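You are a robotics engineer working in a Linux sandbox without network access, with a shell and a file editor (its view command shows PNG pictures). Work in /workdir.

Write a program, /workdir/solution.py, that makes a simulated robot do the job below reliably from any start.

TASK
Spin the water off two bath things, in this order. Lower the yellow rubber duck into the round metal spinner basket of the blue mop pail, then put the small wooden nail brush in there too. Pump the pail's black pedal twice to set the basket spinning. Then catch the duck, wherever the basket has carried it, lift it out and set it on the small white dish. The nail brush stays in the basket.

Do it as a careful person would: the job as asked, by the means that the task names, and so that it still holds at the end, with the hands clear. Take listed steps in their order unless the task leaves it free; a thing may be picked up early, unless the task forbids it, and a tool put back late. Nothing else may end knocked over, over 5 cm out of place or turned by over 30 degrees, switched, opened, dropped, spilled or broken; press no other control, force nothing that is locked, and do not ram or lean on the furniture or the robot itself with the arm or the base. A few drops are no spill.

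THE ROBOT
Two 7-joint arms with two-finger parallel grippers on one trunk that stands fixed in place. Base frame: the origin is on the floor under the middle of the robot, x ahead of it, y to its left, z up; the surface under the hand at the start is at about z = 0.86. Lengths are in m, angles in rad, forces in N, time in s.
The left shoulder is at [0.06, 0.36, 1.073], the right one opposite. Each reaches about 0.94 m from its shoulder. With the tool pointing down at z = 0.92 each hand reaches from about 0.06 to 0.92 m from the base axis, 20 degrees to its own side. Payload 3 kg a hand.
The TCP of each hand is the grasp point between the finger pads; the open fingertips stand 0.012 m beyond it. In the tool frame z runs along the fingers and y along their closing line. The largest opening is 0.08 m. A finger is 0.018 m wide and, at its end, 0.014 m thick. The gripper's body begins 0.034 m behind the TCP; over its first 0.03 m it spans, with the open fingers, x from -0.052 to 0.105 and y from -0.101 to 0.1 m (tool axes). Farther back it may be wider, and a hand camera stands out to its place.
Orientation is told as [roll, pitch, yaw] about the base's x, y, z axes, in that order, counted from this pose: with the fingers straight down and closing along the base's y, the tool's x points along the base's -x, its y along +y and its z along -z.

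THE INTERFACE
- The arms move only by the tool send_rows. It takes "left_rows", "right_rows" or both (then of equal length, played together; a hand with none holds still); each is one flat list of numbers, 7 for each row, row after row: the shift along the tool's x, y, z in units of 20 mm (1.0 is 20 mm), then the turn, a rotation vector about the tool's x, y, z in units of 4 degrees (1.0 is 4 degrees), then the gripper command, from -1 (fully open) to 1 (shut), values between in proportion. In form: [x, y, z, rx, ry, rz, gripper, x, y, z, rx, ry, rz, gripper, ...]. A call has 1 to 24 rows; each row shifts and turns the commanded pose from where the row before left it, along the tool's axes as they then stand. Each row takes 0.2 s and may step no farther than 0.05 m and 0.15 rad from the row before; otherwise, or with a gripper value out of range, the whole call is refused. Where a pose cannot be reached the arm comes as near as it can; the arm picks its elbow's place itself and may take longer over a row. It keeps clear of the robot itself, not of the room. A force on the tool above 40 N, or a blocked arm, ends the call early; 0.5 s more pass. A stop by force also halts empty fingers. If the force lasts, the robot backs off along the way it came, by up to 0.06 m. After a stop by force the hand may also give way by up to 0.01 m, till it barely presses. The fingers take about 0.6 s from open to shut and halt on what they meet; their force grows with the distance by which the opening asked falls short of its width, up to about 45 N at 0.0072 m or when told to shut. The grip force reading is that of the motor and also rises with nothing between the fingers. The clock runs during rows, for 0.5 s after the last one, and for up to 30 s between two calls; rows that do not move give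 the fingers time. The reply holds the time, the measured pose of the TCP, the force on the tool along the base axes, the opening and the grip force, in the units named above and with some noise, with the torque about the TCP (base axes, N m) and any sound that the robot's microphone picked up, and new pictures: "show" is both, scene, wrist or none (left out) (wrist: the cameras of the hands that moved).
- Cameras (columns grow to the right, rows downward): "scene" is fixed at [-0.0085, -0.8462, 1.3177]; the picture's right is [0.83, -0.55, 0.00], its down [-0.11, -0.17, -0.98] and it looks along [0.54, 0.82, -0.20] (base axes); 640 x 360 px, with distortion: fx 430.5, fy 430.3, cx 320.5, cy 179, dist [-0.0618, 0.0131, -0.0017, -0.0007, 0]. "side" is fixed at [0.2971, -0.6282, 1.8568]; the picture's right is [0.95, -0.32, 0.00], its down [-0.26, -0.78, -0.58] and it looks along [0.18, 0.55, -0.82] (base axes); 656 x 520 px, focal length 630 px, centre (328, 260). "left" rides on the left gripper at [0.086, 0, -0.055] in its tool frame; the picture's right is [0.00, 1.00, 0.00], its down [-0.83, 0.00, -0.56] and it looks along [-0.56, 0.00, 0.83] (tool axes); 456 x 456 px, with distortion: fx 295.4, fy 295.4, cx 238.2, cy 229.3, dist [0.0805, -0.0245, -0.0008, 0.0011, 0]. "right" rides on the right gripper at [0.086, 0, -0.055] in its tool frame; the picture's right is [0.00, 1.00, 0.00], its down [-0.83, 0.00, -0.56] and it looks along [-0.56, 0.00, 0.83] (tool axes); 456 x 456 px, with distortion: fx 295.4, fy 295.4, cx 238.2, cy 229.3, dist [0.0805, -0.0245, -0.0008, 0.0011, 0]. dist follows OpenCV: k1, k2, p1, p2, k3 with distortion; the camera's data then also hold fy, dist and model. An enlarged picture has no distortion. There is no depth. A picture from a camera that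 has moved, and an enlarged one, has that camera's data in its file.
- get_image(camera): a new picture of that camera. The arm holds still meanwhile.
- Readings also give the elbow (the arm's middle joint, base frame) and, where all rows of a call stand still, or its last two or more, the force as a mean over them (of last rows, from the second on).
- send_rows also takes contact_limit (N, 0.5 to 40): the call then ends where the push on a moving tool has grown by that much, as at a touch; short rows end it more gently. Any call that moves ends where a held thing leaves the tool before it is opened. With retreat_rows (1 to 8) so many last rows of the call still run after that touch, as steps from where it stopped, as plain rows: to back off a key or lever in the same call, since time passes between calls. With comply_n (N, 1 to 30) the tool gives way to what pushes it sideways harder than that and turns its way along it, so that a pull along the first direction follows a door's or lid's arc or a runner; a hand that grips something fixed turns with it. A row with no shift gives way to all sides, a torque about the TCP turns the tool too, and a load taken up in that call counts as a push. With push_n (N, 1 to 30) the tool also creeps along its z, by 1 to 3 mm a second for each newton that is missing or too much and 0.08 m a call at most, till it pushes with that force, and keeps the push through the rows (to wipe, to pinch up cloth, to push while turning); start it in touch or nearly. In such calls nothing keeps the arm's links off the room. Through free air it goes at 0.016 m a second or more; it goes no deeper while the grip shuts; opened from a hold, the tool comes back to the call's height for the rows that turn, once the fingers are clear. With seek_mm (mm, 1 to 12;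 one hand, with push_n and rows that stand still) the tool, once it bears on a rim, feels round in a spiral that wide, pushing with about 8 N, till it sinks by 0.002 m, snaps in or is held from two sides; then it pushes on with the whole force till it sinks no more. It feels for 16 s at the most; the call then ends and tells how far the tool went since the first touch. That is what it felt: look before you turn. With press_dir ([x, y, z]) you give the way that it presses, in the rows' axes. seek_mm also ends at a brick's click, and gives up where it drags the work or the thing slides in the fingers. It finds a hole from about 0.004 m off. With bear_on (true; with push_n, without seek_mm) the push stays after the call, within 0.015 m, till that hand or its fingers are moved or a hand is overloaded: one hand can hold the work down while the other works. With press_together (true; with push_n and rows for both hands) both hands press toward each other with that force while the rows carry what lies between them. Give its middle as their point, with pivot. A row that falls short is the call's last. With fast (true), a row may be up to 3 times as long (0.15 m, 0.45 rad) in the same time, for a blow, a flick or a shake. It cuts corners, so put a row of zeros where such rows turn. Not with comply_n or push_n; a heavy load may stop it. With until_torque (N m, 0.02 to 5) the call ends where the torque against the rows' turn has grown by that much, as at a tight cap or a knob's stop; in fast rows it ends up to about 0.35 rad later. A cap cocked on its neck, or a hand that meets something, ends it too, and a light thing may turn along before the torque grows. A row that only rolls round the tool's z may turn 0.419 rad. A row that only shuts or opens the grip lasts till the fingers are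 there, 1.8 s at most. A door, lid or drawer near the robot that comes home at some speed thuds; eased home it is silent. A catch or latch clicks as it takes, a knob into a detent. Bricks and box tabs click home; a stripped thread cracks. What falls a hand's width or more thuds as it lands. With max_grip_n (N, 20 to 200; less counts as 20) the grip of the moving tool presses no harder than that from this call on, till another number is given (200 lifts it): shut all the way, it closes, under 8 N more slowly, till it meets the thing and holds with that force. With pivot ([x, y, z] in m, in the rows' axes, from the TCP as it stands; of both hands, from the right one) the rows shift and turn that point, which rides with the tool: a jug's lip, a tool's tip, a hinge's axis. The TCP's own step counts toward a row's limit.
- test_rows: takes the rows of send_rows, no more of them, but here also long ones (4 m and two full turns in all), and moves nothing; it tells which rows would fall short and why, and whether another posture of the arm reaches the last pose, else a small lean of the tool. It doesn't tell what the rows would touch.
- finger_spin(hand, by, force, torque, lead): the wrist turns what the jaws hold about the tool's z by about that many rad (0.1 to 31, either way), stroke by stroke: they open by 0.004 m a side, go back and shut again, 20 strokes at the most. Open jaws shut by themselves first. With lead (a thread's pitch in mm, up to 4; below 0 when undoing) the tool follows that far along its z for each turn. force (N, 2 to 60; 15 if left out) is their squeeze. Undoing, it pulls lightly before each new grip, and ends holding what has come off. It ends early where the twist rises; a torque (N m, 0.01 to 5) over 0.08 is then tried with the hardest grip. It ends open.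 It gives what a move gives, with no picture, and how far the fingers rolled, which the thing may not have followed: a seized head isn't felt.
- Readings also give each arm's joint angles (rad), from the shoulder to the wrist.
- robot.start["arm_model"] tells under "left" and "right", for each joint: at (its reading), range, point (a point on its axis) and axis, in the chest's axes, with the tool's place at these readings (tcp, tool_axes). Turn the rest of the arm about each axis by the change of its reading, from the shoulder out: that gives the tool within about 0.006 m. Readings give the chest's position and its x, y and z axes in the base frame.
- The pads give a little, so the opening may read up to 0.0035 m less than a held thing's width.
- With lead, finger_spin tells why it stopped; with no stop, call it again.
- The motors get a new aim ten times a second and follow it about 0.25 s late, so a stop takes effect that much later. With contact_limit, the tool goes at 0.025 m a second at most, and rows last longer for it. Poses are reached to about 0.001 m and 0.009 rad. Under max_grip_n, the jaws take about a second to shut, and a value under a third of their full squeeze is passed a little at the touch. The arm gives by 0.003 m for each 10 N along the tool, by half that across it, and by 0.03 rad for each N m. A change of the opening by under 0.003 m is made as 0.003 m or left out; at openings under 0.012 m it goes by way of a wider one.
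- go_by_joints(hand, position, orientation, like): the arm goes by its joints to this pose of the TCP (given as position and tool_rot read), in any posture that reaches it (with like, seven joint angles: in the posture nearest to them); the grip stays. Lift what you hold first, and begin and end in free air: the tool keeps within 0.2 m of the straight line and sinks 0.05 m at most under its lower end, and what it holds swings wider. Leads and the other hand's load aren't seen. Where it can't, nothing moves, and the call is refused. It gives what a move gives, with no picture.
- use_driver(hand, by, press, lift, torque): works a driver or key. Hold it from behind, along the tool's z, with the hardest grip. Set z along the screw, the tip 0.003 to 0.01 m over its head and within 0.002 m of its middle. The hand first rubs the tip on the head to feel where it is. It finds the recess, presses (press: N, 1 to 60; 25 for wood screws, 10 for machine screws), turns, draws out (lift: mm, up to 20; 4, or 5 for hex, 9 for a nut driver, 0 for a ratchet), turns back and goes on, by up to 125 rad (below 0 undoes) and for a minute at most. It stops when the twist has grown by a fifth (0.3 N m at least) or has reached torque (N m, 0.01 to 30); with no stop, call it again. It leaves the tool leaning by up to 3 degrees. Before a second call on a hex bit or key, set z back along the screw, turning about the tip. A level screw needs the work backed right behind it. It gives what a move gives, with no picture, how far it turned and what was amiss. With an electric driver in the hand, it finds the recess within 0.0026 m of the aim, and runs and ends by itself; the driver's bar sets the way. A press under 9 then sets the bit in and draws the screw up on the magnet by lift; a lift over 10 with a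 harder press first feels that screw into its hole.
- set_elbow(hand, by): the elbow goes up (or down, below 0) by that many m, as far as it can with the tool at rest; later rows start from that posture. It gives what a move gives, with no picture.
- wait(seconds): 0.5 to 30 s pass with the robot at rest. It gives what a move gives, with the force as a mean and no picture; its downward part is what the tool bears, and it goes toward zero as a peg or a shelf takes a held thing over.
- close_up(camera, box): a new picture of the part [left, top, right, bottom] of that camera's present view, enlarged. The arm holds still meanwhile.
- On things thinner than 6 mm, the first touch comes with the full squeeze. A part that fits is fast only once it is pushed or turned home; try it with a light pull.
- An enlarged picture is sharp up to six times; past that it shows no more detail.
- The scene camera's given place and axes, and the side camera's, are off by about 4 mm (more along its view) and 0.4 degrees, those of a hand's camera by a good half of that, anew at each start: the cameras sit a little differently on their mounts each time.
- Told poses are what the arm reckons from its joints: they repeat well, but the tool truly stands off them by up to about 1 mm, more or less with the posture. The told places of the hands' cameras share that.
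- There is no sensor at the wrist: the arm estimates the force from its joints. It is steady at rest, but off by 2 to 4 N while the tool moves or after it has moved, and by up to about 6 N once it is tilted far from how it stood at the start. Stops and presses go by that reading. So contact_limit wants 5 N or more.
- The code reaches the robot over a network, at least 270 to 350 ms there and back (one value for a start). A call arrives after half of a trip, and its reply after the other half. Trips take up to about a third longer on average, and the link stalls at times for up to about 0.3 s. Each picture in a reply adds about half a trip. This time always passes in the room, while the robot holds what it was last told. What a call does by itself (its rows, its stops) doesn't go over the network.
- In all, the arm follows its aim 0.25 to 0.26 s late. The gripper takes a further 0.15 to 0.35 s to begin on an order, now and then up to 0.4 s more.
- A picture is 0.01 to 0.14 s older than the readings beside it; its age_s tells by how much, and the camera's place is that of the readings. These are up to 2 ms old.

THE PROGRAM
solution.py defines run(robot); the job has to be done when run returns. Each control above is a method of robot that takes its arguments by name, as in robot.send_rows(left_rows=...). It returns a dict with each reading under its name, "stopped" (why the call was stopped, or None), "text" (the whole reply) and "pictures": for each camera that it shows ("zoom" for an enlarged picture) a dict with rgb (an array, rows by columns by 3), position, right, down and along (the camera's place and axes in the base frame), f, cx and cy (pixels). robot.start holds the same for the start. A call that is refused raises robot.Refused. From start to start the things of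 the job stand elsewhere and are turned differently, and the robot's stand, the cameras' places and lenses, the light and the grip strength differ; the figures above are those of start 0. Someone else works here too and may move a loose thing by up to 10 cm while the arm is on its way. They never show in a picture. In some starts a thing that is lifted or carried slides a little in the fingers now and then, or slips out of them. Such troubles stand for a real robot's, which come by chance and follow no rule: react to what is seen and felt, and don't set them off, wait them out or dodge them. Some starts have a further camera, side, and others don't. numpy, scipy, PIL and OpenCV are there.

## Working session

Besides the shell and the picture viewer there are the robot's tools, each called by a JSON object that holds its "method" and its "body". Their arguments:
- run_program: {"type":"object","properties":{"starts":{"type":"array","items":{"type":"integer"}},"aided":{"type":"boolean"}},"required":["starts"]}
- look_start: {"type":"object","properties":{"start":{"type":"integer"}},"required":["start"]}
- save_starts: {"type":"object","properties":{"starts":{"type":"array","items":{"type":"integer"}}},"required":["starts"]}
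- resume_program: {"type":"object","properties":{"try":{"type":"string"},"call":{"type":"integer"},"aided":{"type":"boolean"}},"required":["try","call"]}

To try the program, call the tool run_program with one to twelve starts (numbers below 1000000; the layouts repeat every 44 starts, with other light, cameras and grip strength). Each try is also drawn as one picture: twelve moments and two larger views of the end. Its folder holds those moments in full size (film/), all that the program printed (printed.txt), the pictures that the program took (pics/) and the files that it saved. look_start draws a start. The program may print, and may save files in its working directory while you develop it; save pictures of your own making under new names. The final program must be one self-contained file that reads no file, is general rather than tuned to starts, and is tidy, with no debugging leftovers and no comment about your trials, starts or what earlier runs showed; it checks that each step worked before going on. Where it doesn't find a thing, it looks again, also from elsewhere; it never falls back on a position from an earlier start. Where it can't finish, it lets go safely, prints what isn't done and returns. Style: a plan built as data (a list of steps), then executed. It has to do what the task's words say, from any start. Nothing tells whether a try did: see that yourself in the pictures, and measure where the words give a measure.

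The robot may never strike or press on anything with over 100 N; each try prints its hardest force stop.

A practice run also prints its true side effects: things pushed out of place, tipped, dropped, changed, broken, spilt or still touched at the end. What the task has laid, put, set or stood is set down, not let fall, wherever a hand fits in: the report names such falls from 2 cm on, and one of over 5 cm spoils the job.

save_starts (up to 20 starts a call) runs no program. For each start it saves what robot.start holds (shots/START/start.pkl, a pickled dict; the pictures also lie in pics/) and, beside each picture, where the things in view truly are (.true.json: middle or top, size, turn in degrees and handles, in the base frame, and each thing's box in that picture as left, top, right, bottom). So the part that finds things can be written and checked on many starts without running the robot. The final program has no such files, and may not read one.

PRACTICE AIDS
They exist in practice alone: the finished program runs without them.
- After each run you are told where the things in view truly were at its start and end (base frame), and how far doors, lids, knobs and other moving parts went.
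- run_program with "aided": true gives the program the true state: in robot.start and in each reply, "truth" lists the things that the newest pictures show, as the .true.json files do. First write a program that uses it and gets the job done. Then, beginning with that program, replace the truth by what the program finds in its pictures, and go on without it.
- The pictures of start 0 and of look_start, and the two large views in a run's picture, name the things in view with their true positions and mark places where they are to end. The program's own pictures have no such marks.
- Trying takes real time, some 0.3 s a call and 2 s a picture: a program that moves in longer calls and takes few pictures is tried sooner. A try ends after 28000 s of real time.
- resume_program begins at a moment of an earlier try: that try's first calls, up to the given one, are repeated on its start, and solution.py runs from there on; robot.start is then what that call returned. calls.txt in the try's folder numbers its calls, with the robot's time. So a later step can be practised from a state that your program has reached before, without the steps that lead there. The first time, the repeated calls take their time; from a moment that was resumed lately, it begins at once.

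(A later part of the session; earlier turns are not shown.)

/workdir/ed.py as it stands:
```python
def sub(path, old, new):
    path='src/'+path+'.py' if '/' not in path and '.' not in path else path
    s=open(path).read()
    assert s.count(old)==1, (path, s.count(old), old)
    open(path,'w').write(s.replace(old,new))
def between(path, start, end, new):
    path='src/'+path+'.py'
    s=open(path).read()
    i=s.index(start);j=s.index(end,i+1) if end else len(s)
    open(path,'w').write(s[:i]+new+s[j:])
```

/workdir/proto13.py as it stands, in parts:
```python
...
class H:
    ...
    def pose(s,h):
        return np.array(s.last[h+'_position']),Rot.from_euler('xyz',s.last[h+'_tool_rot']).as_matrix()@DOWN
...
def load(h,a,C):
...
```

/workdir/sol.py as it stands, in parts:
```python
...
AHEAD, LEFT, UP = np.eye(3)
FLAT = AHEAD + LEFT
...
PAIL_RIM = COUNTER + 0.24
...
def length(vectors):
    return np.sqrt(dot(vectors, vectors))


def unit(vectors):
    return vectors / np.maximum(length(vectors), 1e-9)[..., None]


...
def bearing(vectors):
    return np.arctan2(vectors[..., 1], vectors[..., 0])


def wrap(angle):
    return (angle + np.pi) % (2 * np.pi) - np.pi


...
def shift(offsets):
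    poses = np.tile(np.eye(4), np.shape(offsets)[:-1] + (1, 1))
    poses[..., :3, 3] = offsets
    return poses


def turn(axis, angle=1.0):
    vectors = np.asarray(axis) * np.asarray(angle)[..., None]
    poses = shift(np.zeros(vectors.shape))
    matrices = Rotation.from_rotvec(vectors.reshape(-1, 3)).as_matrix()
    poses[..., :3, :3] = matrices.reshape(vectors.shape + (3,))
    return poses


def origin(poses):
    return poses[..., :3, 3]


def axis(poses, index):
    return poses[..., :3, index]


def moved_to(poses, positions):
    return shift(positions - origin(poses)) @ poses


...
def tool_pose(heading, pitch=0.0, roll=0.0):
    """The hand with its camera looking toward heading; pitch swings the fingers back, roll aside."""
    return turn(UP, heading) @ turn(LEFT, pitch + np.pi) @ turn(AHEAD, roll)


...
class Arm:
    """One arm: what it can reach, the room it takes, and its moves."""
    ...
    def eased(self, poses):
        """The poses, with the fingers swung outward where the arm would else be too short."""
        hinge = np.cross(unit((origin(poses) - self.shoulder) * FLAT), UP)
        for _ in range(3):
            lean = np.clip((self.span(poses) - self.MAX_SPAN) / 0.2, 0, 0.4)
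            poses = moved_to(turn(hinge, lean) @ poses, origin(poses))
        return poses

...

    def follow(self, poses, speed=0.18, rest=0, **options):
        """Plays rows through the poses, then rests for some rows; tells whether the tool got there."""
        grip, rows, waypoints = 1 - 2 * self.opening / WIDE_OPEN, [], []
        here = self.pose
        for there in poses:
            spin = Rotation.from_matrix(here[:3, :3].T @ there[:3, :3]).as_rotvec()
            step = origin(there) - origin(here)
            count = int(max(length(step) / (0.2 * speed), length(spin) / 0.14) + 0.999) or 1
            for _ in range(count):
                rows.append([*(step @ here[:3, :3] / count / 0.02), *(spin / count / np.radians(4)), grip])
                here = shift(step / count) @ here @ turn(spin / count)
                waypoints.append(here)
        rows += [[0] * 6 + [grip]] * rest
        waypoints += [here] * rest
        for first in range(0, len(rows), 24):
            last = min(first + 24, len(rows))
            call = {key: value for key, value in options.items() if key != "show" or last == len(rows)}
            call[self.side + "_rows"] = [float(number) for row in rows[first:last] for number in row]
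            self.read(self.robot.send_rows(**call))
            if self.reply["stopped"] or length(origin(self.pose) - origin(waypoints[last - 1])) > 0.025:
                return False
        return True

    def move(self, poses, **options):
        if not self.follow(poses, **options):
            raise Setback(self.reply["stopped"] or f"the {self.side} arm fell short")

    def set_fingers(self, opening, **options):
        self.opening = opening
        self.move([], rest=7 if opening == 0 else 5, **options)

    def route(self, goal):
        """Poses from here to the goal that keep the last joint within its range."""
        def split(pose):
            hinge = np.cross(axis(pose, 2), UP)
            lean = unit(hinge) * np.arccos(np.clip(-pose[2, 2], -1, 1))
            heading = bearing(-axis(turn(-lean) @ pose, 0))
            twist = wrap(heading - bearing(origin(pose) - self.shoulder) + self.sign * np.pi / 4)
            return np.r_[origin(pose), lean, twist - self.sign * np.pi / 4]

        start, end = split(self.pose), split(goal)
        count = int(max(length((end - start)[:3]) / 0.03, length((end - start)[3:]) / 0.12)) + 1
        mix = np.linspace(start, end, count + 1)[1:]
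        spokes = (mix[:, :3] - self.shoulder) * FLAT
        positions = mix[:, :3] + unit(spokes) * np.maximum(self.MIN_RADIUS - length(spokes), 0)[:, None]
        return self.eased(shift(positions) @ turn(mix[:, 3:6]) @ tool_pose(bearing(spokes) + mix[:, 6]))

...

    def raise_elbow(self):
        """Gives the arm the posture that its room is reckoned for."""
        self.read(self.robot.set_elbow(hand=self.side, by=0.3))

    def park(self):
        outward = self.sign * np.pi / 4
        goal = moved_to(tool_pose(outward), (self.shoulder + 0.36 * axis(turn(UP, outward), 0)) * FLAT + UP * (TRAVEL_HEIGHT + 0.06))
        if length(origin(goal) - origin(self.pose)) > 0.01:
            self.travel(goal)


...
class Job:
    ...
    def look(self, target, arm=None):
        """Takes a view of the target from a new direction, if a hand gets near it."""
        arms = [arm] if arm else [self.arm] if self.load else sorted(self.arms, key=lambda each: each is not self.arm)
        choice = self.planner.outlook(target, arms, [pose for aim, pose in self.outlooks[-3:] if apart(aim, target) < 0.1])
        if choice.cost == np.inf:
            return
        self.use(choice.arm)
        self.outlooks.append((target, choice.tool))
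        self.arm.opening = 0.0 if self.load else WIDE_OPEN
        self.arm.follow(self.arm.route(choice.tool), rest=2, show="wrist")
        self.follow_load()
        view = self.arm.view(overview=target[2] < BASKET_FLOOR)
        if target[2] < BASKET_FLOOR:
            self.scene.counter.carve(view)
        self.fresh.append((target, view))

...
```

```bash
cd /workdir && cat runs/023_start23/pics/092_left.json | cut -c1-900; echo; ls runs/023_start23/pics | tr '\n' ' ' | cut -c1500-3000; cat rv.py | head -30
```

```text
{"position": [0.6089, 0.2189, 0.9713], "right": [0.3608, 0.9327, -0.001], "down": [0.7726, -0.2983, 0.5606], "along": [0.5226, -0.203, -0.8281], "f": 295.4, "cx": 238.2, "cy": 229.3, "fy": 295.4, "dist": [0.0805, -0.0245, -0.0008, 0.0011, 0], "model": "radial", "age_s": 0.035}

json 145_left.png 146_left.json 146_left.png 147_left.json 147_left.png 148_left.json 148_left.png 149_left.json 149_left.png 150_left.json 150_left.png 152_left.json 152_left.png 154_left.json 154_left.png 157_right.json 157_right.png 
"""offline views of a run"""
import glob,re,sys,lib
from sol import *
def cams(run):
    out={}
    for side in('left','right'):
        c=Camera();c.view(lib.loadpic(f'{run}/pics/000_{side}.png'),0.08,True);out[side]=c
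    return out
def views(run,nums,opening=0.06,cs=None,overview=False):
    cs=cs or cams(run);out=[]
    for n in nums:
        f=glob.glob(f'{run}/pics/{n:03d}_*.png')[0];side='left' if 'left' in f else 'right';p=lib.loadpic(f)
        v=cs[side].view(p,opening,overview);v.rgb=p['rgb'];v.name=f'{n}{side[0]}';out.append(v)
    return out
def draw(v,sc,shape,pose,im,col=(255,0,255)):
    for _,c,pts,n in sc.outlines(shape,pose,[v]):
        for q in v.pixels(placed(np.linalg.inv(v.told@v.camera.mount),pts)):cv2.circle(im,(int(q[0]),int(q[1])),1,col,-1)
def sheet(ims,n,out='view/a.png',h=340):
    ims=[cv2.resize(i if i.ndim==3 else np.dstack([i]*3),(h,h),interpolation=cv2.INTER_AREA) for i in ims]
    while len(ims)%n:ims.append(ims[0]*0)
    cv2.imwrite(out,np.vstack([np.hstack(ims[i:i+n]) for i in range(0,len(ims),n)]))
def m8(v,k):return (np.nan_to_num(v.maps[k],nan=0.2)*255).clip(0,255).astype(np.uint8)
def bgr(v):
    im=v.rgb[:,:,::-1].copy();cv2.putText(im,v.name,(5,25),0,0.9,(0,0,255),2);return im
if __name__=='__main__':
    vs=views(sys.argv[1],[int(x) for x in sys.argv[3:]]);ims=[]
    ks=sys.argv[2].split(',')
    for v in vs:ims+=[bgr(v)]+[m8(v,k) for k in ks if k]
    sheet(ims,4 if len(ks)!=2 else 6,h=340 if len(ks)!=2 else 260)
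```

```bash
cd /workdir && python3 - <<'E'
import json,glob,cv2,numpy as np
r='runs/023_start23/pics/'
ims=[]
for n in (88,89,92,109,111,113,121,123,125):
    f=glob.glob(r+'%03d_*.png'%n)[0];j=json.load(open(f[:-4]+'.json'));print(n,j['position'])
    im=cv2.imread(f);cv2.putText(im,str(n),(5,25),0,0.9,(0,0,255),2);ims.append(im)
cv2.imwrite('view/a.png',np.vstack([np.hstack(ims[i:i+3]) for i in (0,3,6)]))
E
```

```text
88 [0.6085, 0.2245, 1.0166]
89 [0.6101, 0.2164, 0.9465]
92 [0.6089, 0.2189, 0.9713]
109 [0.5881, 0.2, 0.9867]
111 [0.5904, 0.1945, 0.9201]
113 [0.5887, 0.1972, 0.9433]
121 [0.5837, 0.2015, 0.9753]
123 [0.5871, 0.1958, 0.9045]
125 [0.5858, 0.1977, 0.9289]
```

View /workdir/view/a.png

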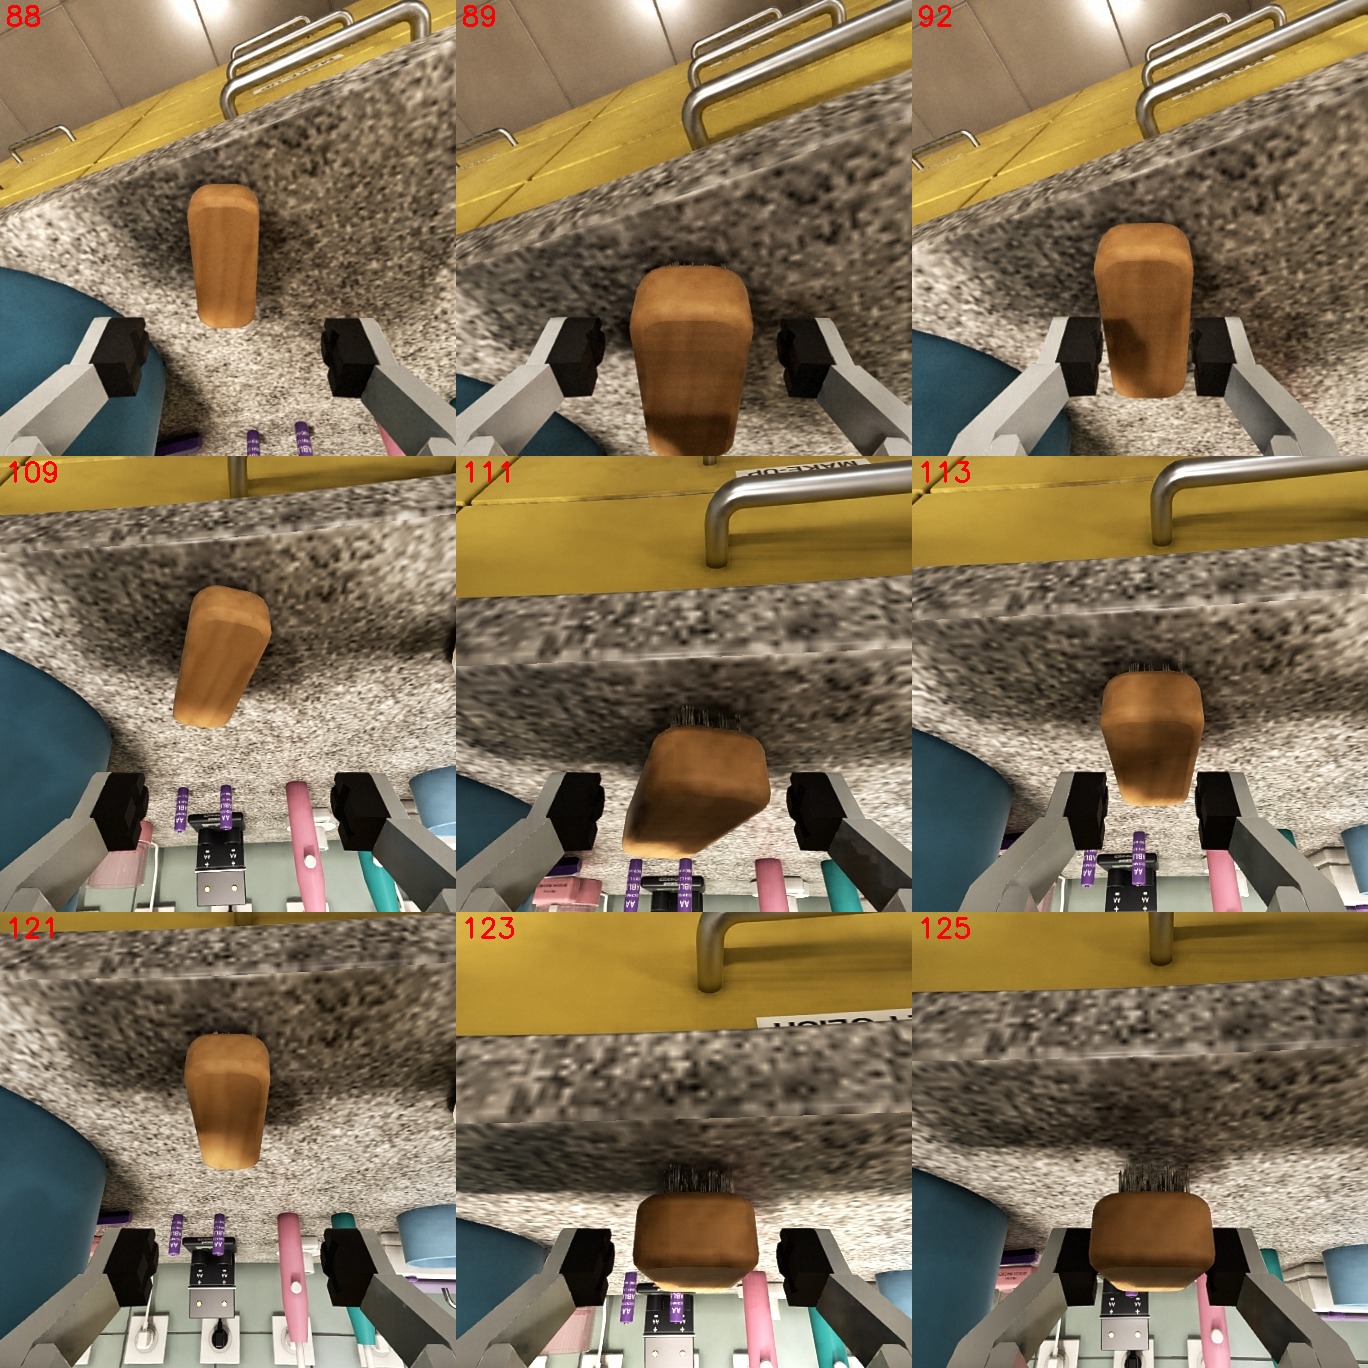

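```bash
cd /workdir && cat > exp_tail.py <<'E'

def truth(rep,name):
    tr=rep.get('truth');tr=tr['things'] if isinstance(tr,dict) else tr
    for x in tr or []:
        if x['name']==name and 'yaw' in x:return x
def run(robot):
    name='nail brush'
    arm=Arm(robot,'left');other=Arm(robot,'right');other.park()
    x=truth(robot.start,name)
    for k in range(12):
        depth=DEPTHS[k%len(DEPTHS)]
        c=np.array(x['centre']);yaw=np.radians(x['yaw']);yaw=wrap(2*yaw)/2
        for _ in range(2):
            c=np.array(x['centre']);yaw=wrap(2*np.radians(x['yaw']))/2
            tool=moved_to(tool_pose(yaw),c-0.025*axis(turn(UP,yaw),0)+UP*depth)
            arm.opening=0.06
            arm.follow(arm.route(shift(UP*0.06)@tool),rest=1,show='wrist');x=truth(arm.reply,name) or x
            if length(np.array(x['centre'])-c)<0.003:break
        arm.follow([tool],speed=0.06,rest=1)
        arm.set_fingers(0.0,max_grip_n=FORCE)
        s='%d depth %.3f w %.4f f %.0f'%(k,depth,arm.width,arm.reply['left_grip_force'])
        ok=True
        for label,poses,sp in (('lift',[shift(UP*0.04)@tool],0.04),('carry',[shift(np.array([0.08,0.1,0.05]))@tool,shift(np.array([0.1,-0.0,0.05]))@tool,shift(np.array([0.08,0.1,0.05]))@tool,shift(UP*0.04)@tool],0.15)):
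            ok=arm.follow(poses,speed=sp,rest=1,show='wrist');x=truth(arm.reply,name) or x
            s+=' | %s %s tilt %s w %.4f'%(label,(origin(np.linalg.inv(arm.pose)@shift(np.array(x['centre'])))*1e3).round(1),x['tilt'],arm.width)
            if not ok:s+=' SLIP '+arm.reply['stopped'][:20]+' t %.1f'%arm.reply['t'];break
        print(s)
        if ok:arm.follow([shift(UP*0.001)@tool],speed=0.05,rest=1)
        arm.set_fingers(0.06)
        arm.follow([shift(UP*0.08)@arm.pose],rest=1,show='wrist');x=truth(arm.reply,name) or x
        if x['centre'][2]<0.8 or x['tilt']>20:print('lost',x);break
E
(cat sol.py; echo "DEPTHS=[0.016];FORCE=25"; cat exp_tail.py) > solution.py
```

```text
(no output)
```

{"method": "run_program", "body": {"starts": [23], "aided": true}}

```text
start 23: the program ran to its end; ended at 243 s after 95 calls; force stops 0; side effects: none; picture: runs/024_start23/film.png
truly, at the start (base frame, m): rubber duck middle [0.883, 0.268, 0.898], turned -53.0 degrees; mop spinner basket top [0.78, -0.05, 0.978], turned 1.0 degrees; nail brush middle [0.712, 0.179, 0.877], turned 159.0 degrees; mop pail pedal middle [0.78, -0.267, 0.956], turned to -0.0 degrees (shut 0.0, open 42.0); tablet dish middle [0.708, 0.364, 0.867], turned 107.0 degrees; mop spinner basket middle [0.78, -0.05, 1.001], turned to 1.3 degrees (shut 0.0, open 360.0); spin mop pail middle [0.78, -0.06, 0.98], turned 0.0 degrees
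truly, at the end (base frame, m): rubber duck middle [0.883, 0.268, 0.898], turned -53.0 degrees; mop spinner basket top [0.78, -0.05, 0.978], turned 1.0 degrees; nail brush middle [0.715, 0.19, 0.877], turned 128.0 degrees; mop pail pedal middle [0.78, -0.267, 0.956], turned to -0.0 degrees (shut 0.0, open 42.0); tablet dish middle [0.708, 0.364, 0.867], turned 107.0 degrees; mop spinner basket middle [0.78, -0.05, 1.001], turned to 1.3 degrees (shut 0.0, open 360.0); electric toothbrush middle [0.975, 0.25, 0.966], turned -90.0 degrees; toothbrush button middle [0.958, 0.32, 0.945], slid to -0.0 (shut 0.0, open 0.004); rechargeable battery middle [0.97, 0.16, 0.884], turned -90.0 degrees; spin mop pail middle [0.78, -0.06, 0.98], turned 0.0 degrees; electric toothbrush middle [0.975, 0.32, 0.966], turned -90.0 degrees; rechargeable battery middle [0.97, 0.105, 0.884], turned -90.0 degrees; nail polish drawer middle [0.852, 0.27, 0.71], slid to 0.0 (shut 0.0, open 0.37); retainer cup middle [0.97, 0.43, 0.888], turned -90.0 degrees; powder brush middle [0.95, -0.029, 0.875], turned -90.0 degrees; steriliser start button middle [1.066, 0.425, 0.923], slid to -0.0 (shut 0.0, open 0.004)
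truly, parts that move: mop pail pedal turns from 0 (shut) to 42 (open) degrees: -0 at the start, -0 to -0 on the way, -0 at the end; mop spinner basket turns from 0 (shut) to 360 (open) degrees: 1.3 at the start, 1.3 to 1.3 on the way, 1.3 at the end; toothbrush button slides from 0 (shut) to 4 (open) mm: -0 at the start, -0 to -0 on the way, -0 at the end; nail polish drawer slides from 0 (shut) to 370 (open) mm: 0 at the start, 0 to 0 on the way, 0 at the end; steriliser start button slides from 0 (shut) to 4 (open) mm: -0 at the start, -0 to -0 on the way, -0 at the end
0 depth 0.016 w 0.0353 f 21 | lift [-24.8   0.7  16.7] tilt 0 w 0.0353 | carry [-24.7   1.4  16.6] tilt 0 w 0.0353
1 depth 0.016 w 0.0356 f 21 | lift [-26.    0.8  16.5] tilt 0 w 0.0356 | carry [-25.7   0.9  17.9] tilt 2 w 0.0353
2 depth 0.016 w 0.0353 f 22 | lift [-24.5   1.5  15.8] tilt 1 w 0.0353 | carry [-24.6   1.5  16.3] tilt 0 w 0.0353
3 depth 0.016 w 0.0356 f 22 | lift [-25.4   0.5  16.1] tilt 0 w 0.0356 | carry [-25.    1.   16.2] tilt 0 w 0.0356
4 depth 0.016 w 0.0353 f 21 | lift [-26.    0.9  16.2] tilt 0 w 0.0353 | carry [-24.2   1.4  22.2] tilt 9 w 0.0353
5 depth 0.016 w 0.0353 f 22 | lift [-24.9   0.6  15.5] tilt 0 w 0.0353 | carry [-24.3   1.4  15.9] tilt 0 w 0.0353
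6 depth 0.016 w 0.0353 f 27 | lift [-25.9   1.1  16.2] tilt 0 w 0.0353 | carry [-26.    0.8  15.8] tilt 0 w 0.0353
7 depth 0.016 w 0.0353 f 22 | lift [-24.6   0.6  16.2] tilt 1 w 0.0353 | carry [-24.3   0.7  17.1] tilt 2 w 0.0353
8 depth 0.016 w 0.0353 f 27 | lift [-26.7   0.4  15.3] tilt 0 w 0.0353 | carry [-26.7   1.3  15.5] tilt 0 w 0.0353
9 depth 0.016 w 0.0356 f 21 | lift [-20.4  -1.1  56.3] tilt 0 w 0.0274 SLIP stopped in row 6 (le t 197.2
10 depth 0.016 w 0.0353 f 26 | lift [-23.6   0.5  18. ] tilt 4 w 0.0353 | carry [-24.3   0.6  18.1] tilt 5 w 0.0353
11 depth 0.016 w 0.0353 f 22 | lift [-25.4   0.7  16. ] tilt 1 w 0.0353 | carry [-25.4   0.3  15.5] tilt 0 w 0.0353
```

```bash
cd /workdir && cat src/a_geometry.py src/b_shapes.py
```

```text
"""Spin the water off a rubber duck and a nail brush in the basket of a mop pail.

The job is the list PLAN at the end of this file. Things are found by fitting their outlines
to the pictures of the hand cameras, and every grip and set-down is picked from many
candidates by reach and free room. Lengths are in m and angles in rad; a pose is a 4 x 4
matrix in the base frame, and most helpers take whole stacks of poses.
"""
from contextlib import contextmanager
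from dataclasses import dataclass
from functools import cached_property
from typing import Callable

import cv2
import numpy as np
from scipy import ndimage
from scipy.optimize import least_squares
from scipy.spatial.distance import cdist
from scipy.spatial.transform import Rotation

AHEAD, LEFT, UP = np.eye(3)
FLAT = AHEAD + LEFT

COUNTER = 0.86
BASKET_FLOOR = COUNTER + 0.118
BASKET_RIM = COUNTER + 0.205
PAIL_RIM = COUNTER + 0.24
DISH_FLOOR = COUNTER + 0.004
TRAVEL_HEIGHT = PAIL_RIM + 0.09
BASKET_RADIUS = 0.098
PAIL_FOOT, PAIL_MOUTH, PAIL_RADIUS = 0.126, 0.133, 0.14
PEDAL_PIVOT = np.array([0.163, 0.0, 0.085])
PEDAL_SLOPE, PEDAL_TRAVEL = np.radians([12, 42])
CAMERA_PLACE, CAMERA_SLANT = np.array([0.086, 0.0, -0.055]), np.radians(34)
WIDE_OPEN = 0.08


class Setback(Exception):
    """One attempt went wrong; the step looks again and repeats it."""


class Failure(Exception):
    """A step cannot be finished."""


# ---------------------------------------------------------------------------- geometry

def dot(a, b):
    return np.einsum("...i,...i", a, b)


def length(vectors):
    return np.sqrt(dot(vectors, vectors))


def unit(vectors):
    return vectors / np.maximum(length(vectors), 1e-9)[..., None]


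def apart(a, b):
    """Distance between points as seen from above."""
    return length((a - b)[..., :2])


def bearing(vectors):
    return np.arctan2(vectors[..., 1], vectors[..., 0])


def wrap(angle):
    return (angle + np.pi) % (2 * np.pi) - np.pi


def ramp(value, zero, one):
    return np.clip((value - zero) / (one - zero), 0, 1)


def only(allowed):
    """A cost that rules out what isn't allowed."""
    return np.where(allowed, 0.0, np.inf)


def around(count):
    return np.arange(count) * 2 * np.pi / count


def combinations(*options):
    """Every combination of the options, as one flat array for each of them."""
    return [grid.ravel() for grid in np.meshgrid(*options, indexing="ij")]


def ring(radius, height, count):
    angles = around(count)
    return np.c_[radius * np.cos(angles), radius * np.sin(angles), np.full(count, height)]


def shift(offsets):
    poses = np.tile(np.eye(4), np.shape(offsets)[:-1] + (1, 1))
    poses[..., :3, 3] = offsets
    return poses


def turn(axis, angle=1.0):
    vectors = np.asarray(axis) * np.asarray(angle)[..., None]
    poses = shift(np.zeros(vectors.shape))
    matrices = Rotation.from_rotvec(vectors.reshape(-1, 3)).as_matrix()
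    poses[..., :3, :3] = matrices.reshape(vectors.shape + (3,))
    return poses


def origin(poses):
    return poses[..., :3, 3]


def axis(poses, index):
    return poses[..., :3, index]


def moved_to(poses, positions):
    return shift(positions - origin(poses)) @ poses


def placed(poses, points):
    """The points of a body, as they lie when the body has these poses."""
    return points @ np.swapaxes(poses[..., :3, :3], -1, -2) + poses[..., None, :3, 3]


def tool_pose(heading, pitch=0.0, roll=0.0):
    """The hand with its camera looking toward heading; pitch swings the fingers back, roll aside."""
    return turn(UP, heading) @ turn(LEFT, pitch + np.pi) @ turn(AHEAD, roll)


def blob(centre, radii, box=(0, 0, 0), pitch=0.0):
    """Points on an ellipsoid or, given a box's half sizes, on that box rounded by it."""
    index = np.arange(300) + 0.5
    rise, swing = 1 - index / 150, index * np.pi * (3 - np.sqrt(5))
    width = np.sqrt(1 - rise ** 2)
    ball = np.c_[width * np.cos(swing), width * np.sin(swing), rise]
    return placed(shift(centre) @ turn(LEFT, pitch), ball * radii + np.sign(ball) * box)


def balls(start, end, radius, count):
    """A row of balls, each as x, y, z and radius."""
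    return np.c_[np.linspace(start, end, count), np.full(count, radius)]


# ------------------------------------------------------------------------------ shapes

def silhouette(points, eye):
    """The corners of a convex part's outline, and the outward normal of each of its edges."""
    ahead = unit(points.mean(axis=0) - eye)
    right = unit(np.cross(ahead, [0.1, 0.9, 0.4]))
    local = (points - eye) @ np.c_[right, np.cross(ahead, right), ahead]
    flat = 1000 * local[:, :2] / np.maximum(local[:, 2:], 0.005)
    corners = points[cv2.convexHull(flat.astype(np.float32), returnPoints=False)[:, 0]]
    return corners, unit(np.cross(np.roll(corners, -1, axis=0) - corners, corners - eye))


def in_silhouette(normals, eye, points, margin=0.0):
    """Which points the eye sees within a silhouette, widened by the margin."""
    return np.all((points - eye) @ normals.T < margin, axis=-1)


@dataclass(frozen=True, eq=False)
class Shape:
    """What a thing looks like, in its own frame."""
    patches: dict          # for each colour, the convex parts that have it
    core: tuple            # height and inner and outer radius of a ring of the first colour
    radius: float          # of the room that it takes on the counter
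    rests: tuple = ((0.0, 0.0),)   # roll and height of the frame for each way it can lie
    yaws: int = 1          # how many turns about the vertical a search has to try
    step: float = 0.004    # spacing of outline points and of searched places
    middle: tuple = (0.0, 0.0, 0.0)  # its centre of mass
    body: np.ndarray = None        # balls that stand for it when room is reckoned
    hull: np.ndarray = None        # points of which the lowest one meets the floor first
    tilt: float = 0.0              # how aslant it may be set down
    slack: tuple = (0.01, 0.01, 1e-4, 1e-3, 1e-3, 0.2)   # how far a fit may shift and turn it

    @property
    def parts(self):
        return [part for parts in self.patches.values() for part in parts]

    def centre(self, poses):
        return placed(poses, np.array([self.middle]))[..., 0, :]

    def outline(self, pose, eye):
        """For each colour, points along its visible outline and their outward normals."""
        for colour, parts in self.patches.items():
            hulls = [silhouette(placed(pose, part), eye) for part in parts]
            points, normals = [], []
            for corners, outward in hulls:
                edges = np.roll(corners, -1, axis=0) - corners
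                spans = length(np.cross(edges, unit(corners - eye)))
                marks = np.arange(0, spans.sum() - 1e-6, self.step)
                edge = np.searchsorted(np.cumsum(spans), marks, side="right")
                share = (marks - np.cumsum(spans)[edge]) / spans[edge] + 1
                points.append(corners[edge] + share[:, None] * edges[edge])
                normals.append(outward[edge])
            points, normals = np.vstack(points), np.vstack(normals)
            inner = np.any([in_silhouette(outward, eye, points, -2e-4)
                            for _, outward in hulls], axis=0)
            yield colour, points[~inner], normals[~inner]

    def hides(self, pose, eye, points):
        within = [in_silhouette(silhouette(placed(pose, part), eye)[1], eye, points, 0.003)
                  for part in self.parts]
        return np.any(within, axis=0) & (length(points - eye) > length(origin(pose) - eye) - 0.02)


DUCK_HEAD = np.array([0.0162, 0.0, 0.0534])
DUCK_BEAK = blob([0.0369, 0, 0.0508], [0.0067, 0.0143, 0.0045])
DUCK_BODY = np.maximum(blob([-0.0046, 0, 0.0199], [0.0354, 0.035, 0.0228]), [-1, -1, 0])
DUCK = Shape(
    patches={"yellow": [blob(DUCK_HEAD, 0.0217), DUCK_BEAK, DUCK_BODY,
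                        blob([-0.0228, 0, 0.0202], [0.0237, 0.03, 0.0164], pitch=0.68)],
             "orange": [DUCK_BEAK]},
    core=(0.03, 0.0, 0.02), radius=0.046, yaws=24, middle=(0.0, 0.0, 0.03), hull=DUCK_BODY, tilt=0.25,
    rests=((0.0, 0.0), (np.pi / 2, 0.034), (-np.pi / 2, 0.034)),
    body=np.vstack([np.r_[DUCK_HEAD, 0.022], balls([0.036, -0.007, 0.051], [0.036, 0.007, 0.051], 0.008, 2),
                    np.c_[ring(0.014, 0.021, 6) - 0.005 * AHEAD, np.full(6, 0.021)],
                    balls([-0.026, -0.01, 0.02], [-0.026, 0.01, 0.02], 0.017, 2)]))
BRUSH = Shape(
    patches={"wood": [blob([0, 0, 0.0065], [0.0124, 0.0124, 0.0051], box=[0.035, 0.0056, 0.0065])]},
    core=(0.024, 0.0, 0.014), radius=0.05, yaws=24, hull=blob([0, 0, 0], 0.002, box=[0.044, 0.014, 0.015]), tilt=0.55,
    rests=((0.0, 0.017), (np.pi / 2, 0.018), (np.pi, 0.017)),
    body=balls([-0.031, 0, 0], [0.031, 0, 0], 0.018, 7))
DISH = Shape(
    patches={"white": [np.vstack([ring(0.052, 0.012, 60), ring(0.035, 0.0, 30)])]},
    core=(0.008, 0.0, 0.04), radius=0.052)
PAIL = Shape(
    patches={"blue": [np.vstack([ring(PAIL_RADIUS, PAIL_RIM - COUNTER, 90), ring(PAIL_FOOT, 0.0, 90)])],
             "metal": [ring(0.1045, BASKET_RIM + 0.002 - COUNTER, 90)]},
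    core=(PAIL_RIM - COUNTER, 0.125, PAIL_RADIUS), radius=0.15, step=0.008,
    slack=(0.01, 0.01, 0.004, 1e-3, 1e-3, 1e-3))
PEDAL = Shape(
    patches={"black": [placed(shift(PEDAL_PIVOT) @ turn(LEFT, -PEDAL_SLOPE),
                              blob([0.055, 0, 0.002], 0.003, box=[0.052, 0.031, 0.002]))]},
    core=None, radius=0.065, middle=(0.215, 0.0, 0.095), slack=(0.003, 0.003, 1e-4, 1e-3, 1e-3, 0.2),
    body=np.vstack([balls([0.14, 0, height], [0.245, 0, height], 0.042, 4) for height in (0.03, 0.08)]))
SHAPES = {"pail": PAIL, "duck": DUCK, "brush": BRUSH, "dish": DISH, "pedal": PEDAL}


@dataclass
class Fit:
    """A pose for a shape, and how well its outline then agrees with the pictures."""
    score: float = 0.0
    pose: np.ndarray = None

    @property
    def likely(self):
        return self.score > 0.12

    @property
    def sure(self):
        return self.score > 0.26


def best_of(fits):
    return max(fits, key=lambda fit: fit.score, default=Fit())
```

```bash
cd /workdir && cat src/d_scene.py
```

```text
# ------------------------------------------------------------------------------- scene

class Counter:
    """The counter's front edge, and how high the other things on it stand."""

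    CELL = 0.01
    LEVELS = 9      # what stands higher than so many cells counts as high as the pail
    CORNER = np.array([-0.1, -1.15, COUNTER])

    def __init__(self):
        self.cells = self.CORNER + self.CELL * np.moveaxis(np.mgrid[:135, :230, :1], 0, -1)[:, :, 0]
        self.levels = np.full(self.cells.shape[:2], self.LEVELS)
        self.seen = np.zeros(self.levels.shape, bool)
        self.inward, self.edge, self.field = AHEAD, 0.0, None

    def depth(self, points):
        """How far the points lie behind the front edge."""
        return points @ self.inward - self.edge

    def carve(self, view):
        """Nothing stands in the way of a ray that ends on bare counter."""
        self.seen |= np.isfinite(view.sample("bare", self.cells))
        for level in reversed(range(self.LEVELS)):
            clear = view.sample("bare", self.cells + UP * level * self.CELL) > 0.9
            self.levels[clear & (self.levels > level)] = level
        self.revise()

    def clear(self, centre, radius):
        """Takes a thing of the job out of the map."""
        self.levels[apart(self.cells, centre) < radius] = 0
        self.revise()

    def revise(self):
        """The counter runs along the longest straight border of its bare top."""
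        self.field = None
        top = ndimage.binary_opening(self.levels == 0, np.ones((7, 7)))
        border = self.cells[top & ndimage.binary_dilation(self.seen & (self.levels > 0))]
        if len(border):
            inwards = ring(1.0, 0.0, 360)[abs(wrap(around(360))) < 1.2]
            votes = [np.convolve(np.bincount(((border @ inward + 2) / self.CELL).astype(int)), [1, 2, 1]).max()
                     for inward in inwards]
            self.inward = inwards[np.argmax(votes)]
            depths = self.cells[self.seen | top] @ self.inward
            order = np.argsort(depths)
            self.edge = depths[order][np.argmin(np.cumsum(top[self.seen | top][order] - 0.1))]

    def room(self, points):
        """Distance from the points to whatever else stands on the counter."""
        if self.field is None:
            levels = np.where(self.levels < self.LEVELS, self.levels, (PAIL_RIM - COUNTER) / self.CELL)
            levels[(self.depth(self.cells) < 0.04) | (self.levels < 2)] = 0
            self.field = ndimage.distance_transform_edt(np.arange(36) >= levels[..., None]) * self.CELL
        index = np.moveaxis(points - self.CORNER, -1, 0) / self.CELL
        return ndimage.map_coordinates(self.field, index, order=1, mode="nearest") - self.CELL / 2

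    def free_spots(self):
        """Places on bare counter with room for a thing."""
        spots = self.cells[::3, ::3][ndimage.binary_erosion(self.levels < 2, iterations=5)[::3, ::3]]
        return spots[(self.depth(spots) > 0.06) & (self.depth(spots) < 0.25)]

    def lookouts(self, centre):
        """Places along the front of the counter, to both sides of the centre."""
        middle = centre * FLAT + (0.14 - self.depth(centre)) * self.inward + UP * COUNTER
        return middle + np.outer([-0.45, -0.25, 0.0, 0.25, 0.5, 0.7], np.cross(UP, self.inward))


class Scene:
    """Where the things of the job are, and how to find them in views."""

    SLACK_IN_HAND = (0.006, 0.001, 0.002, 0.03, 0.12, 0.2)

    def __init__(self):
        self.counter = Counter()
        self.poses = {}

    def note(self, name, pose):
        self.poses[name] = moved_to(pose, origin(pose) * FLAT + UP * COUNTER) if name == "pail" else pose
        self.counter.clear(self.spot(name), SHAPES[name].radius + 0.02)

    @contextmanager
    def supposing(self, name, pose):
        before, self.poses[name] = self.poses[name], pose
        yield
        self.poses[name] = before

    def spot(self, name):
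        return SHAPES[name].centre(self.poses[name])

    def in_pail(self, point):
        return apart(point, self.spot("pail")) < PAIL_MOUTH

    def floor_under(self, shape, point):
        if shape not in (DUCK, BRUSH):
            return COUNTER
        if self.in_pail(point):
            return BASKET_FLOOR
        return DISH_FLOOR if "dish" in self.poses and apart(point, self.spot("dish")) < 0.03 else COUNTER

    def behind_pail(self, eye, points):
        """Which points the pail or its basket hides from the eye."""
        if "pail" not in self.poses:
            return np.zeros((eye - points).shape[:-1], bool)
        centre, rays = self.spot("pail"), eye - points

        def rising_to(height):
            return points + rays * np.clip((height - points[..., 2:]) / np.maximum(rays[..., 2:], 1e-3), 0, 1)

        run = (rising_to(PAIL_RIM) - points) * FLAT
        share = np.clip(dot(centre - points, run) / (dot(run, run) + 1e-9), 0, 1)
        wall = PAIL_FOOT + (PAIL_RADIUS - PAIL_FOOT) * share + 0.003
        from_outside = apart(points + share[..., None] * run, centre) < wall
        from_inside = (apart(points + run, centre) > PAIL_MOUTH - 0.003) | (
            (points[..., 2] < BASKET_RIM - 0.005) & (apart(rising_to(BASKET_RIM), centre) > BASKET_RADIUS - 0.003))
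        return np.where(apart(points, centre) < PAIL_FOOT - 0.01, from_inside, from_outside)

    def outlines(self, shape, pose, views):
        """The unhidden pieces of a shape's outline, as view, colour, points and normals."""
        for view in views:
            eye = view.eye
            for colour, points, normals in shape.outline(pose, eye):
                hidden = self.behind_pail(eye, points) & (shape is not PAIL)
                for name in self.poses.keys() & {"duck", "brush"}:
                    if SHAPES[name] is not shape and apart(self.spot(name), origin(pose)) < 0.15:
                        hidden |= SHAPES[name].hides(self.poses[name], eye, points)
                if not hidden.all():
                    yield view, colour, points[~hidden], normals[~hidden]

    def contrast(self, shape, pose, views, offsets=np.zeros((1, 3)), width=0.002):
        """How much more of its colour lies inside the outline than outside, for each offset."""
        total, count = np.zeros((2, len(offsets)))
        for view, colour, points, normals in self.outlines(shape, pose, views):
            across = normals * max(width, 2.5 * view.pixel_size(origin(pose)))
            points = points + offsets[:, None]
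            drop = view.sample(colour, points - across) - view.sample(colour, points + across)
            total += np.nansum(drop, axis=1)
            count += np.isfinite(drop).sum(axis=1)
        return total / (count + 10)

    def refine(self, shape, pose, views, tool=None):
        """Draws the outline onto the nearest edges, as far as its support or the tool allows."""
        axes, drift = np.eye(3) if tool is None else tool[:3, :3], np.zeros(6)
        slack = np.array(shape.slack if tool is None else self.SLACK_IN_HAND)
        for reach in (0.008, 0.006, 0.004, 0.003):
            rows, misses = [np.diag(1 / slack)], [-drift / slack]
            steps = np.linspace(-reach, reach, 17)
            for view, colour, points, normals in self.outlines(shape, pose, views):
                pixel = view.pixel_size(origin(pose))
                lines = points[:, None] + normals[:, None] * steps[:, None]
                across = normals[:, None] * max(1.2 * pixel, steps[1] - steps[0])
                drop = view.sample(colour, lines - across) - view.sample(colour, lines + across)
                seen = np.isfinite(drop).all(axis=1)
                drop, points, normals = np.maximum(drop[seen], 0), points[seen], normals[seen]
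                votes = (drop * (1 - 0.5 * (steps / reach) ** 2)) ** 4 + 1e-12
                miss = votes @ steps / votes.sum(axis=1)
                trust = ramp(drop.max(axis=1), 0.05, 0.3) / np.hypot(1, 2.5 * miss / reach) / (0.002 + 2 * pixel)
                rows.append(np.c_[normals @ axes, np.cross(points - origin(pose), normals) @ axes] * trust[:, None])
                misses.append(miss * trust)
            change = np.linalg.lstsq(np.vstack(rows), np.concatenate(misses), rcond=None)[0]
            drift += change
            pose = moved_to(turn(axes @ change[3:]) @ pose, origin(pose) + axes @ change[:3])
        return Fit(self.contrast(shape, pose, views)[0], pose)

    def slide(self, shape, pose, views, first=AHEAD, second=LEFT):
        """The best of the poses that lie a few steps from this one along two directions."""
        steps = np.arange(-5, 6) * shape.step
        offsets = np.c_[tuple(combinations(steps, steps))] @ np.array([first, second])
        scores = self.contrast(shape, pose, views, offsets, shape.step)
        return Fit(scores.max(), shift(offsets[scores.argmax()]) @ pose)

    def track(self, name, views):
        """Fits a resting thing close to where it was last seen."""
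        rough = self.slide(SHAPES[name], self.poses[name], views)
        return self.refine(SHAPES[name], rough.pose, views)

    def track_in_hand(self, name, tool, view):
        rough = self.slide(SHAPES[name], self.poses[name], [view], axis(tool, 0), 0.3 * axis(tool, 2))
        return self.refine(SHAPES[name], rough.pose, [view], tool)

    def leads(self, shape, views, centre, radius, floor):
        """The places around the centre where a patch of the shape's colour has about its size."""
        cell = 0.005
        height, inner, outer = shape.core
        span = np.arange(-radius - shape.radius, radius + shape.radius, cell)
        x, y = np.meshgrid(span, span, indexing="ij")
        points = np.stack([x + centre[0], y + centre[1], np.full(x.shape, floor + height)], axis=-1)
        layers = np.array([view.sample(next(iter(shape.patches)), points) for view in views])
        possible = np.hypot(x, y) < radius
        if shape is not PAIL:
            layers[np.array([self.behind_pail(view.eye, points) for view in views])] = np.nan
            depth = self.counter.depth(points)
            possible &= (self.in_pail(points) == (floor == BASKET_FLOOR)) & (depth > -0.12) & (depth < 0.4)
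        colour = np.nansum(layers, axis=0) / (np.isfinite(layers).sum(axis=0) + 0.3)
        size = int((shape.radius + 0.025) / cell)
        spread = np.hypot(*np.mgrid[-size:size + 1, -size:size + 1]) * cell
        core, margin = (spread >= inner) & (spread <= outer), (spread > shape.radius) & (spread <= size * cell)
        merit = cv2.filter2D(colour, -1, core / core.sum() - 0.8 * margin / margin.sum()) * possible
        peaks = (merit == ndimage.maximum_filter(merit, 11)) & (merit > 0.08)
        return list(points[peaks][np.argsort(-merit[peaks])[:3]])

    def match(self, shape, views, lead):
        """Tries each way for the shape to rest near the lead."""
        trials = []
        for roll, height in shape.rests:
            for yaw in around(shape.yaws):
                pose = shift(UP * (self.floor_under(shape, lead) + height)) @ turn(UP, yaw) @ turn(AHEAD, roll)
                trials.append(self.slide(shape, shift((lead - shape.centre(pose)) * FLAT) @ pose, views))
        trials.sort(key=lambda fit: -fit.score)
        return best_of(self.refine(shape, fit.pose, views) for fit in trials[:5])

    def search(self, name, views, centre, radius):
        """The best fit of a thing within the radius of the centre, on the counter or in the basket."""
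        shape = SHAPES[name]
        leads = self.leads(shape, views, centre, radius, COUNTER)
        if shape in (DUCK, BRUSH) and apart(centre, self.spot("pail")) < radius + BASKET_RADIUS:
            leads += self.leads(shape, views, self.spot("pail"), BASKET_RADIUS - 0.02, BASKET_FLOOR)
        return best_of(self.match(shape, views, lead) for lead in leads)

    def search_pedal(self, views):
        """The best fit of the pedal, as a pose at the pail's foot that points along it."""
        poses = shift(self.spot("pail")) @ turn(UP, around(120))
        rough = best_of(Fit(self.contrast(PEDAL, pose, views, width=0.006)[0], pose) for pose in poses)
        return self.refine(PEDAL, rough.pose, views)
```

```bash
cd /workdir && cat ed.py && python3 - <<'E'
from ed import *
sub('a_geometry','TRAVEL_HEIGHT = PAIL_RIM + 0.09\n','TRAVEL_HEIGHT = PAIL_RIM + 0.09\nLOW_CARRY = 0.045\n')
between('e_arm','    def route(self, goal):','    def raise_elbow','''    def swung(self, pose, positions):
        """The pose taken to other positions, with the last joint left as it is."""
        angles = bearing(positions - self.shoulder) - bearing(origin(pose) - self.shoulder)
        return self.eased(moved_to(turn(UP, angles) @ pose, positions))

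    def route(self, start, goal):
        """Poses from the start to the goal that keep the last joint within its range."""
        def split(pose):
            hinge = np.cross(axis(pose, 2), UP)
            lean = unit(hinge) * np.arccos(np.clip(-pose[2, 2], -1, 1))
            heading = bearing(-axis(turn(-lean) @ pose, 0))
            twist = wrap(heading - bearing(origin(pose) - self.shoulder) + self.sign * np.pi / 4)
            return np.r_[origin(pose), lean, twist - self.sign * np.pi / 4]

        first, last = split(start), split(self.eased(goal))
        count = int(max(length((last - first)[:3]) / 0.04, length((last - first)[3:]) / 0.12)) + 1
        mix = np.linspace(first, last, count + 1)[1:]
        spokes = (mix[:, :3] - self.shoulder) * FLAT
        positions = mix[:, :3] + unit(spokes) * np.maximum(self.MIN_RADIUS - length(spokes), 0)[:, None]
        return self.eased(shift(positions) @ turn(mix[:, 3:6]) @ tool_pose(bearing(spokes) + mix[:, 6]))

    def travel(self, goal):
        self.move(self.route(self.pose, goal), rest=2)

''')
sub('e_arm','speed=0.18','speed=0.22')
sub('g_job','self.arm.route(choice.tool)','self.arm.route(self.arm.pose, choice.tool)')
E
grep -n "def between" -A8 ed.py; grep -n "column\|overhead" src/*.py
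```

```text
def sub(path, old, new):
    path='src/'+path+'.py' if '/' not in path and '.' not in path else path
    s=open(path).read()
    assert s.count(old)==1, (path, s.count(old), old)
    open(path,'w').write(s.replace(old,new))
def between(path, start, end, new):
    path='src/'+path+'.py'
    s=open(path).read()
    i=s.index(start);j=s.index(end,i+1) if end else len(s)
    open(path,'w').write(s[:i]+new+s[j:])
6:def between(path, start, end, new):
7-    path='src/'+path+'.py'
8-    s=open(path).read()
9-    i=s.index(start);j=s.index(end,i+1) if end else len(s)
10-    open(path,'w').write(s[:i]+new+s[j:])
src/f_planner.py:120:    def overhead(self, pose):
src/g_job.py:42:    def column(self, pose, top, bottom):
src/g_job.py:51:        self.arm.follow(self.column(pose, max(start, height), height), rest=1, contact_limit=force, **options)
src/g_job.py:60:            self.arm.move(self.column(self.arm.pose, 0, height), speed=0.13)
src/g_job.py:154:        self.arm.travel(self.planner.overhead(pose))
src/g_job.py:183:        self.arm.move(self.column(pose, 0, 0.025), speed=0.025, rest=1, show="wrist")
src/g_job.py:205:        self.arm.travel(self.planner.overhead(setting.tool), show="wrist")
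src/g_job.py:211:        self.arm.travel(self.planner.overhead(setting.tool))
src/g_job.py:219:        self.arm.move(self.column(self.arm.pose, 0, 0.04), speed=0.05)
```

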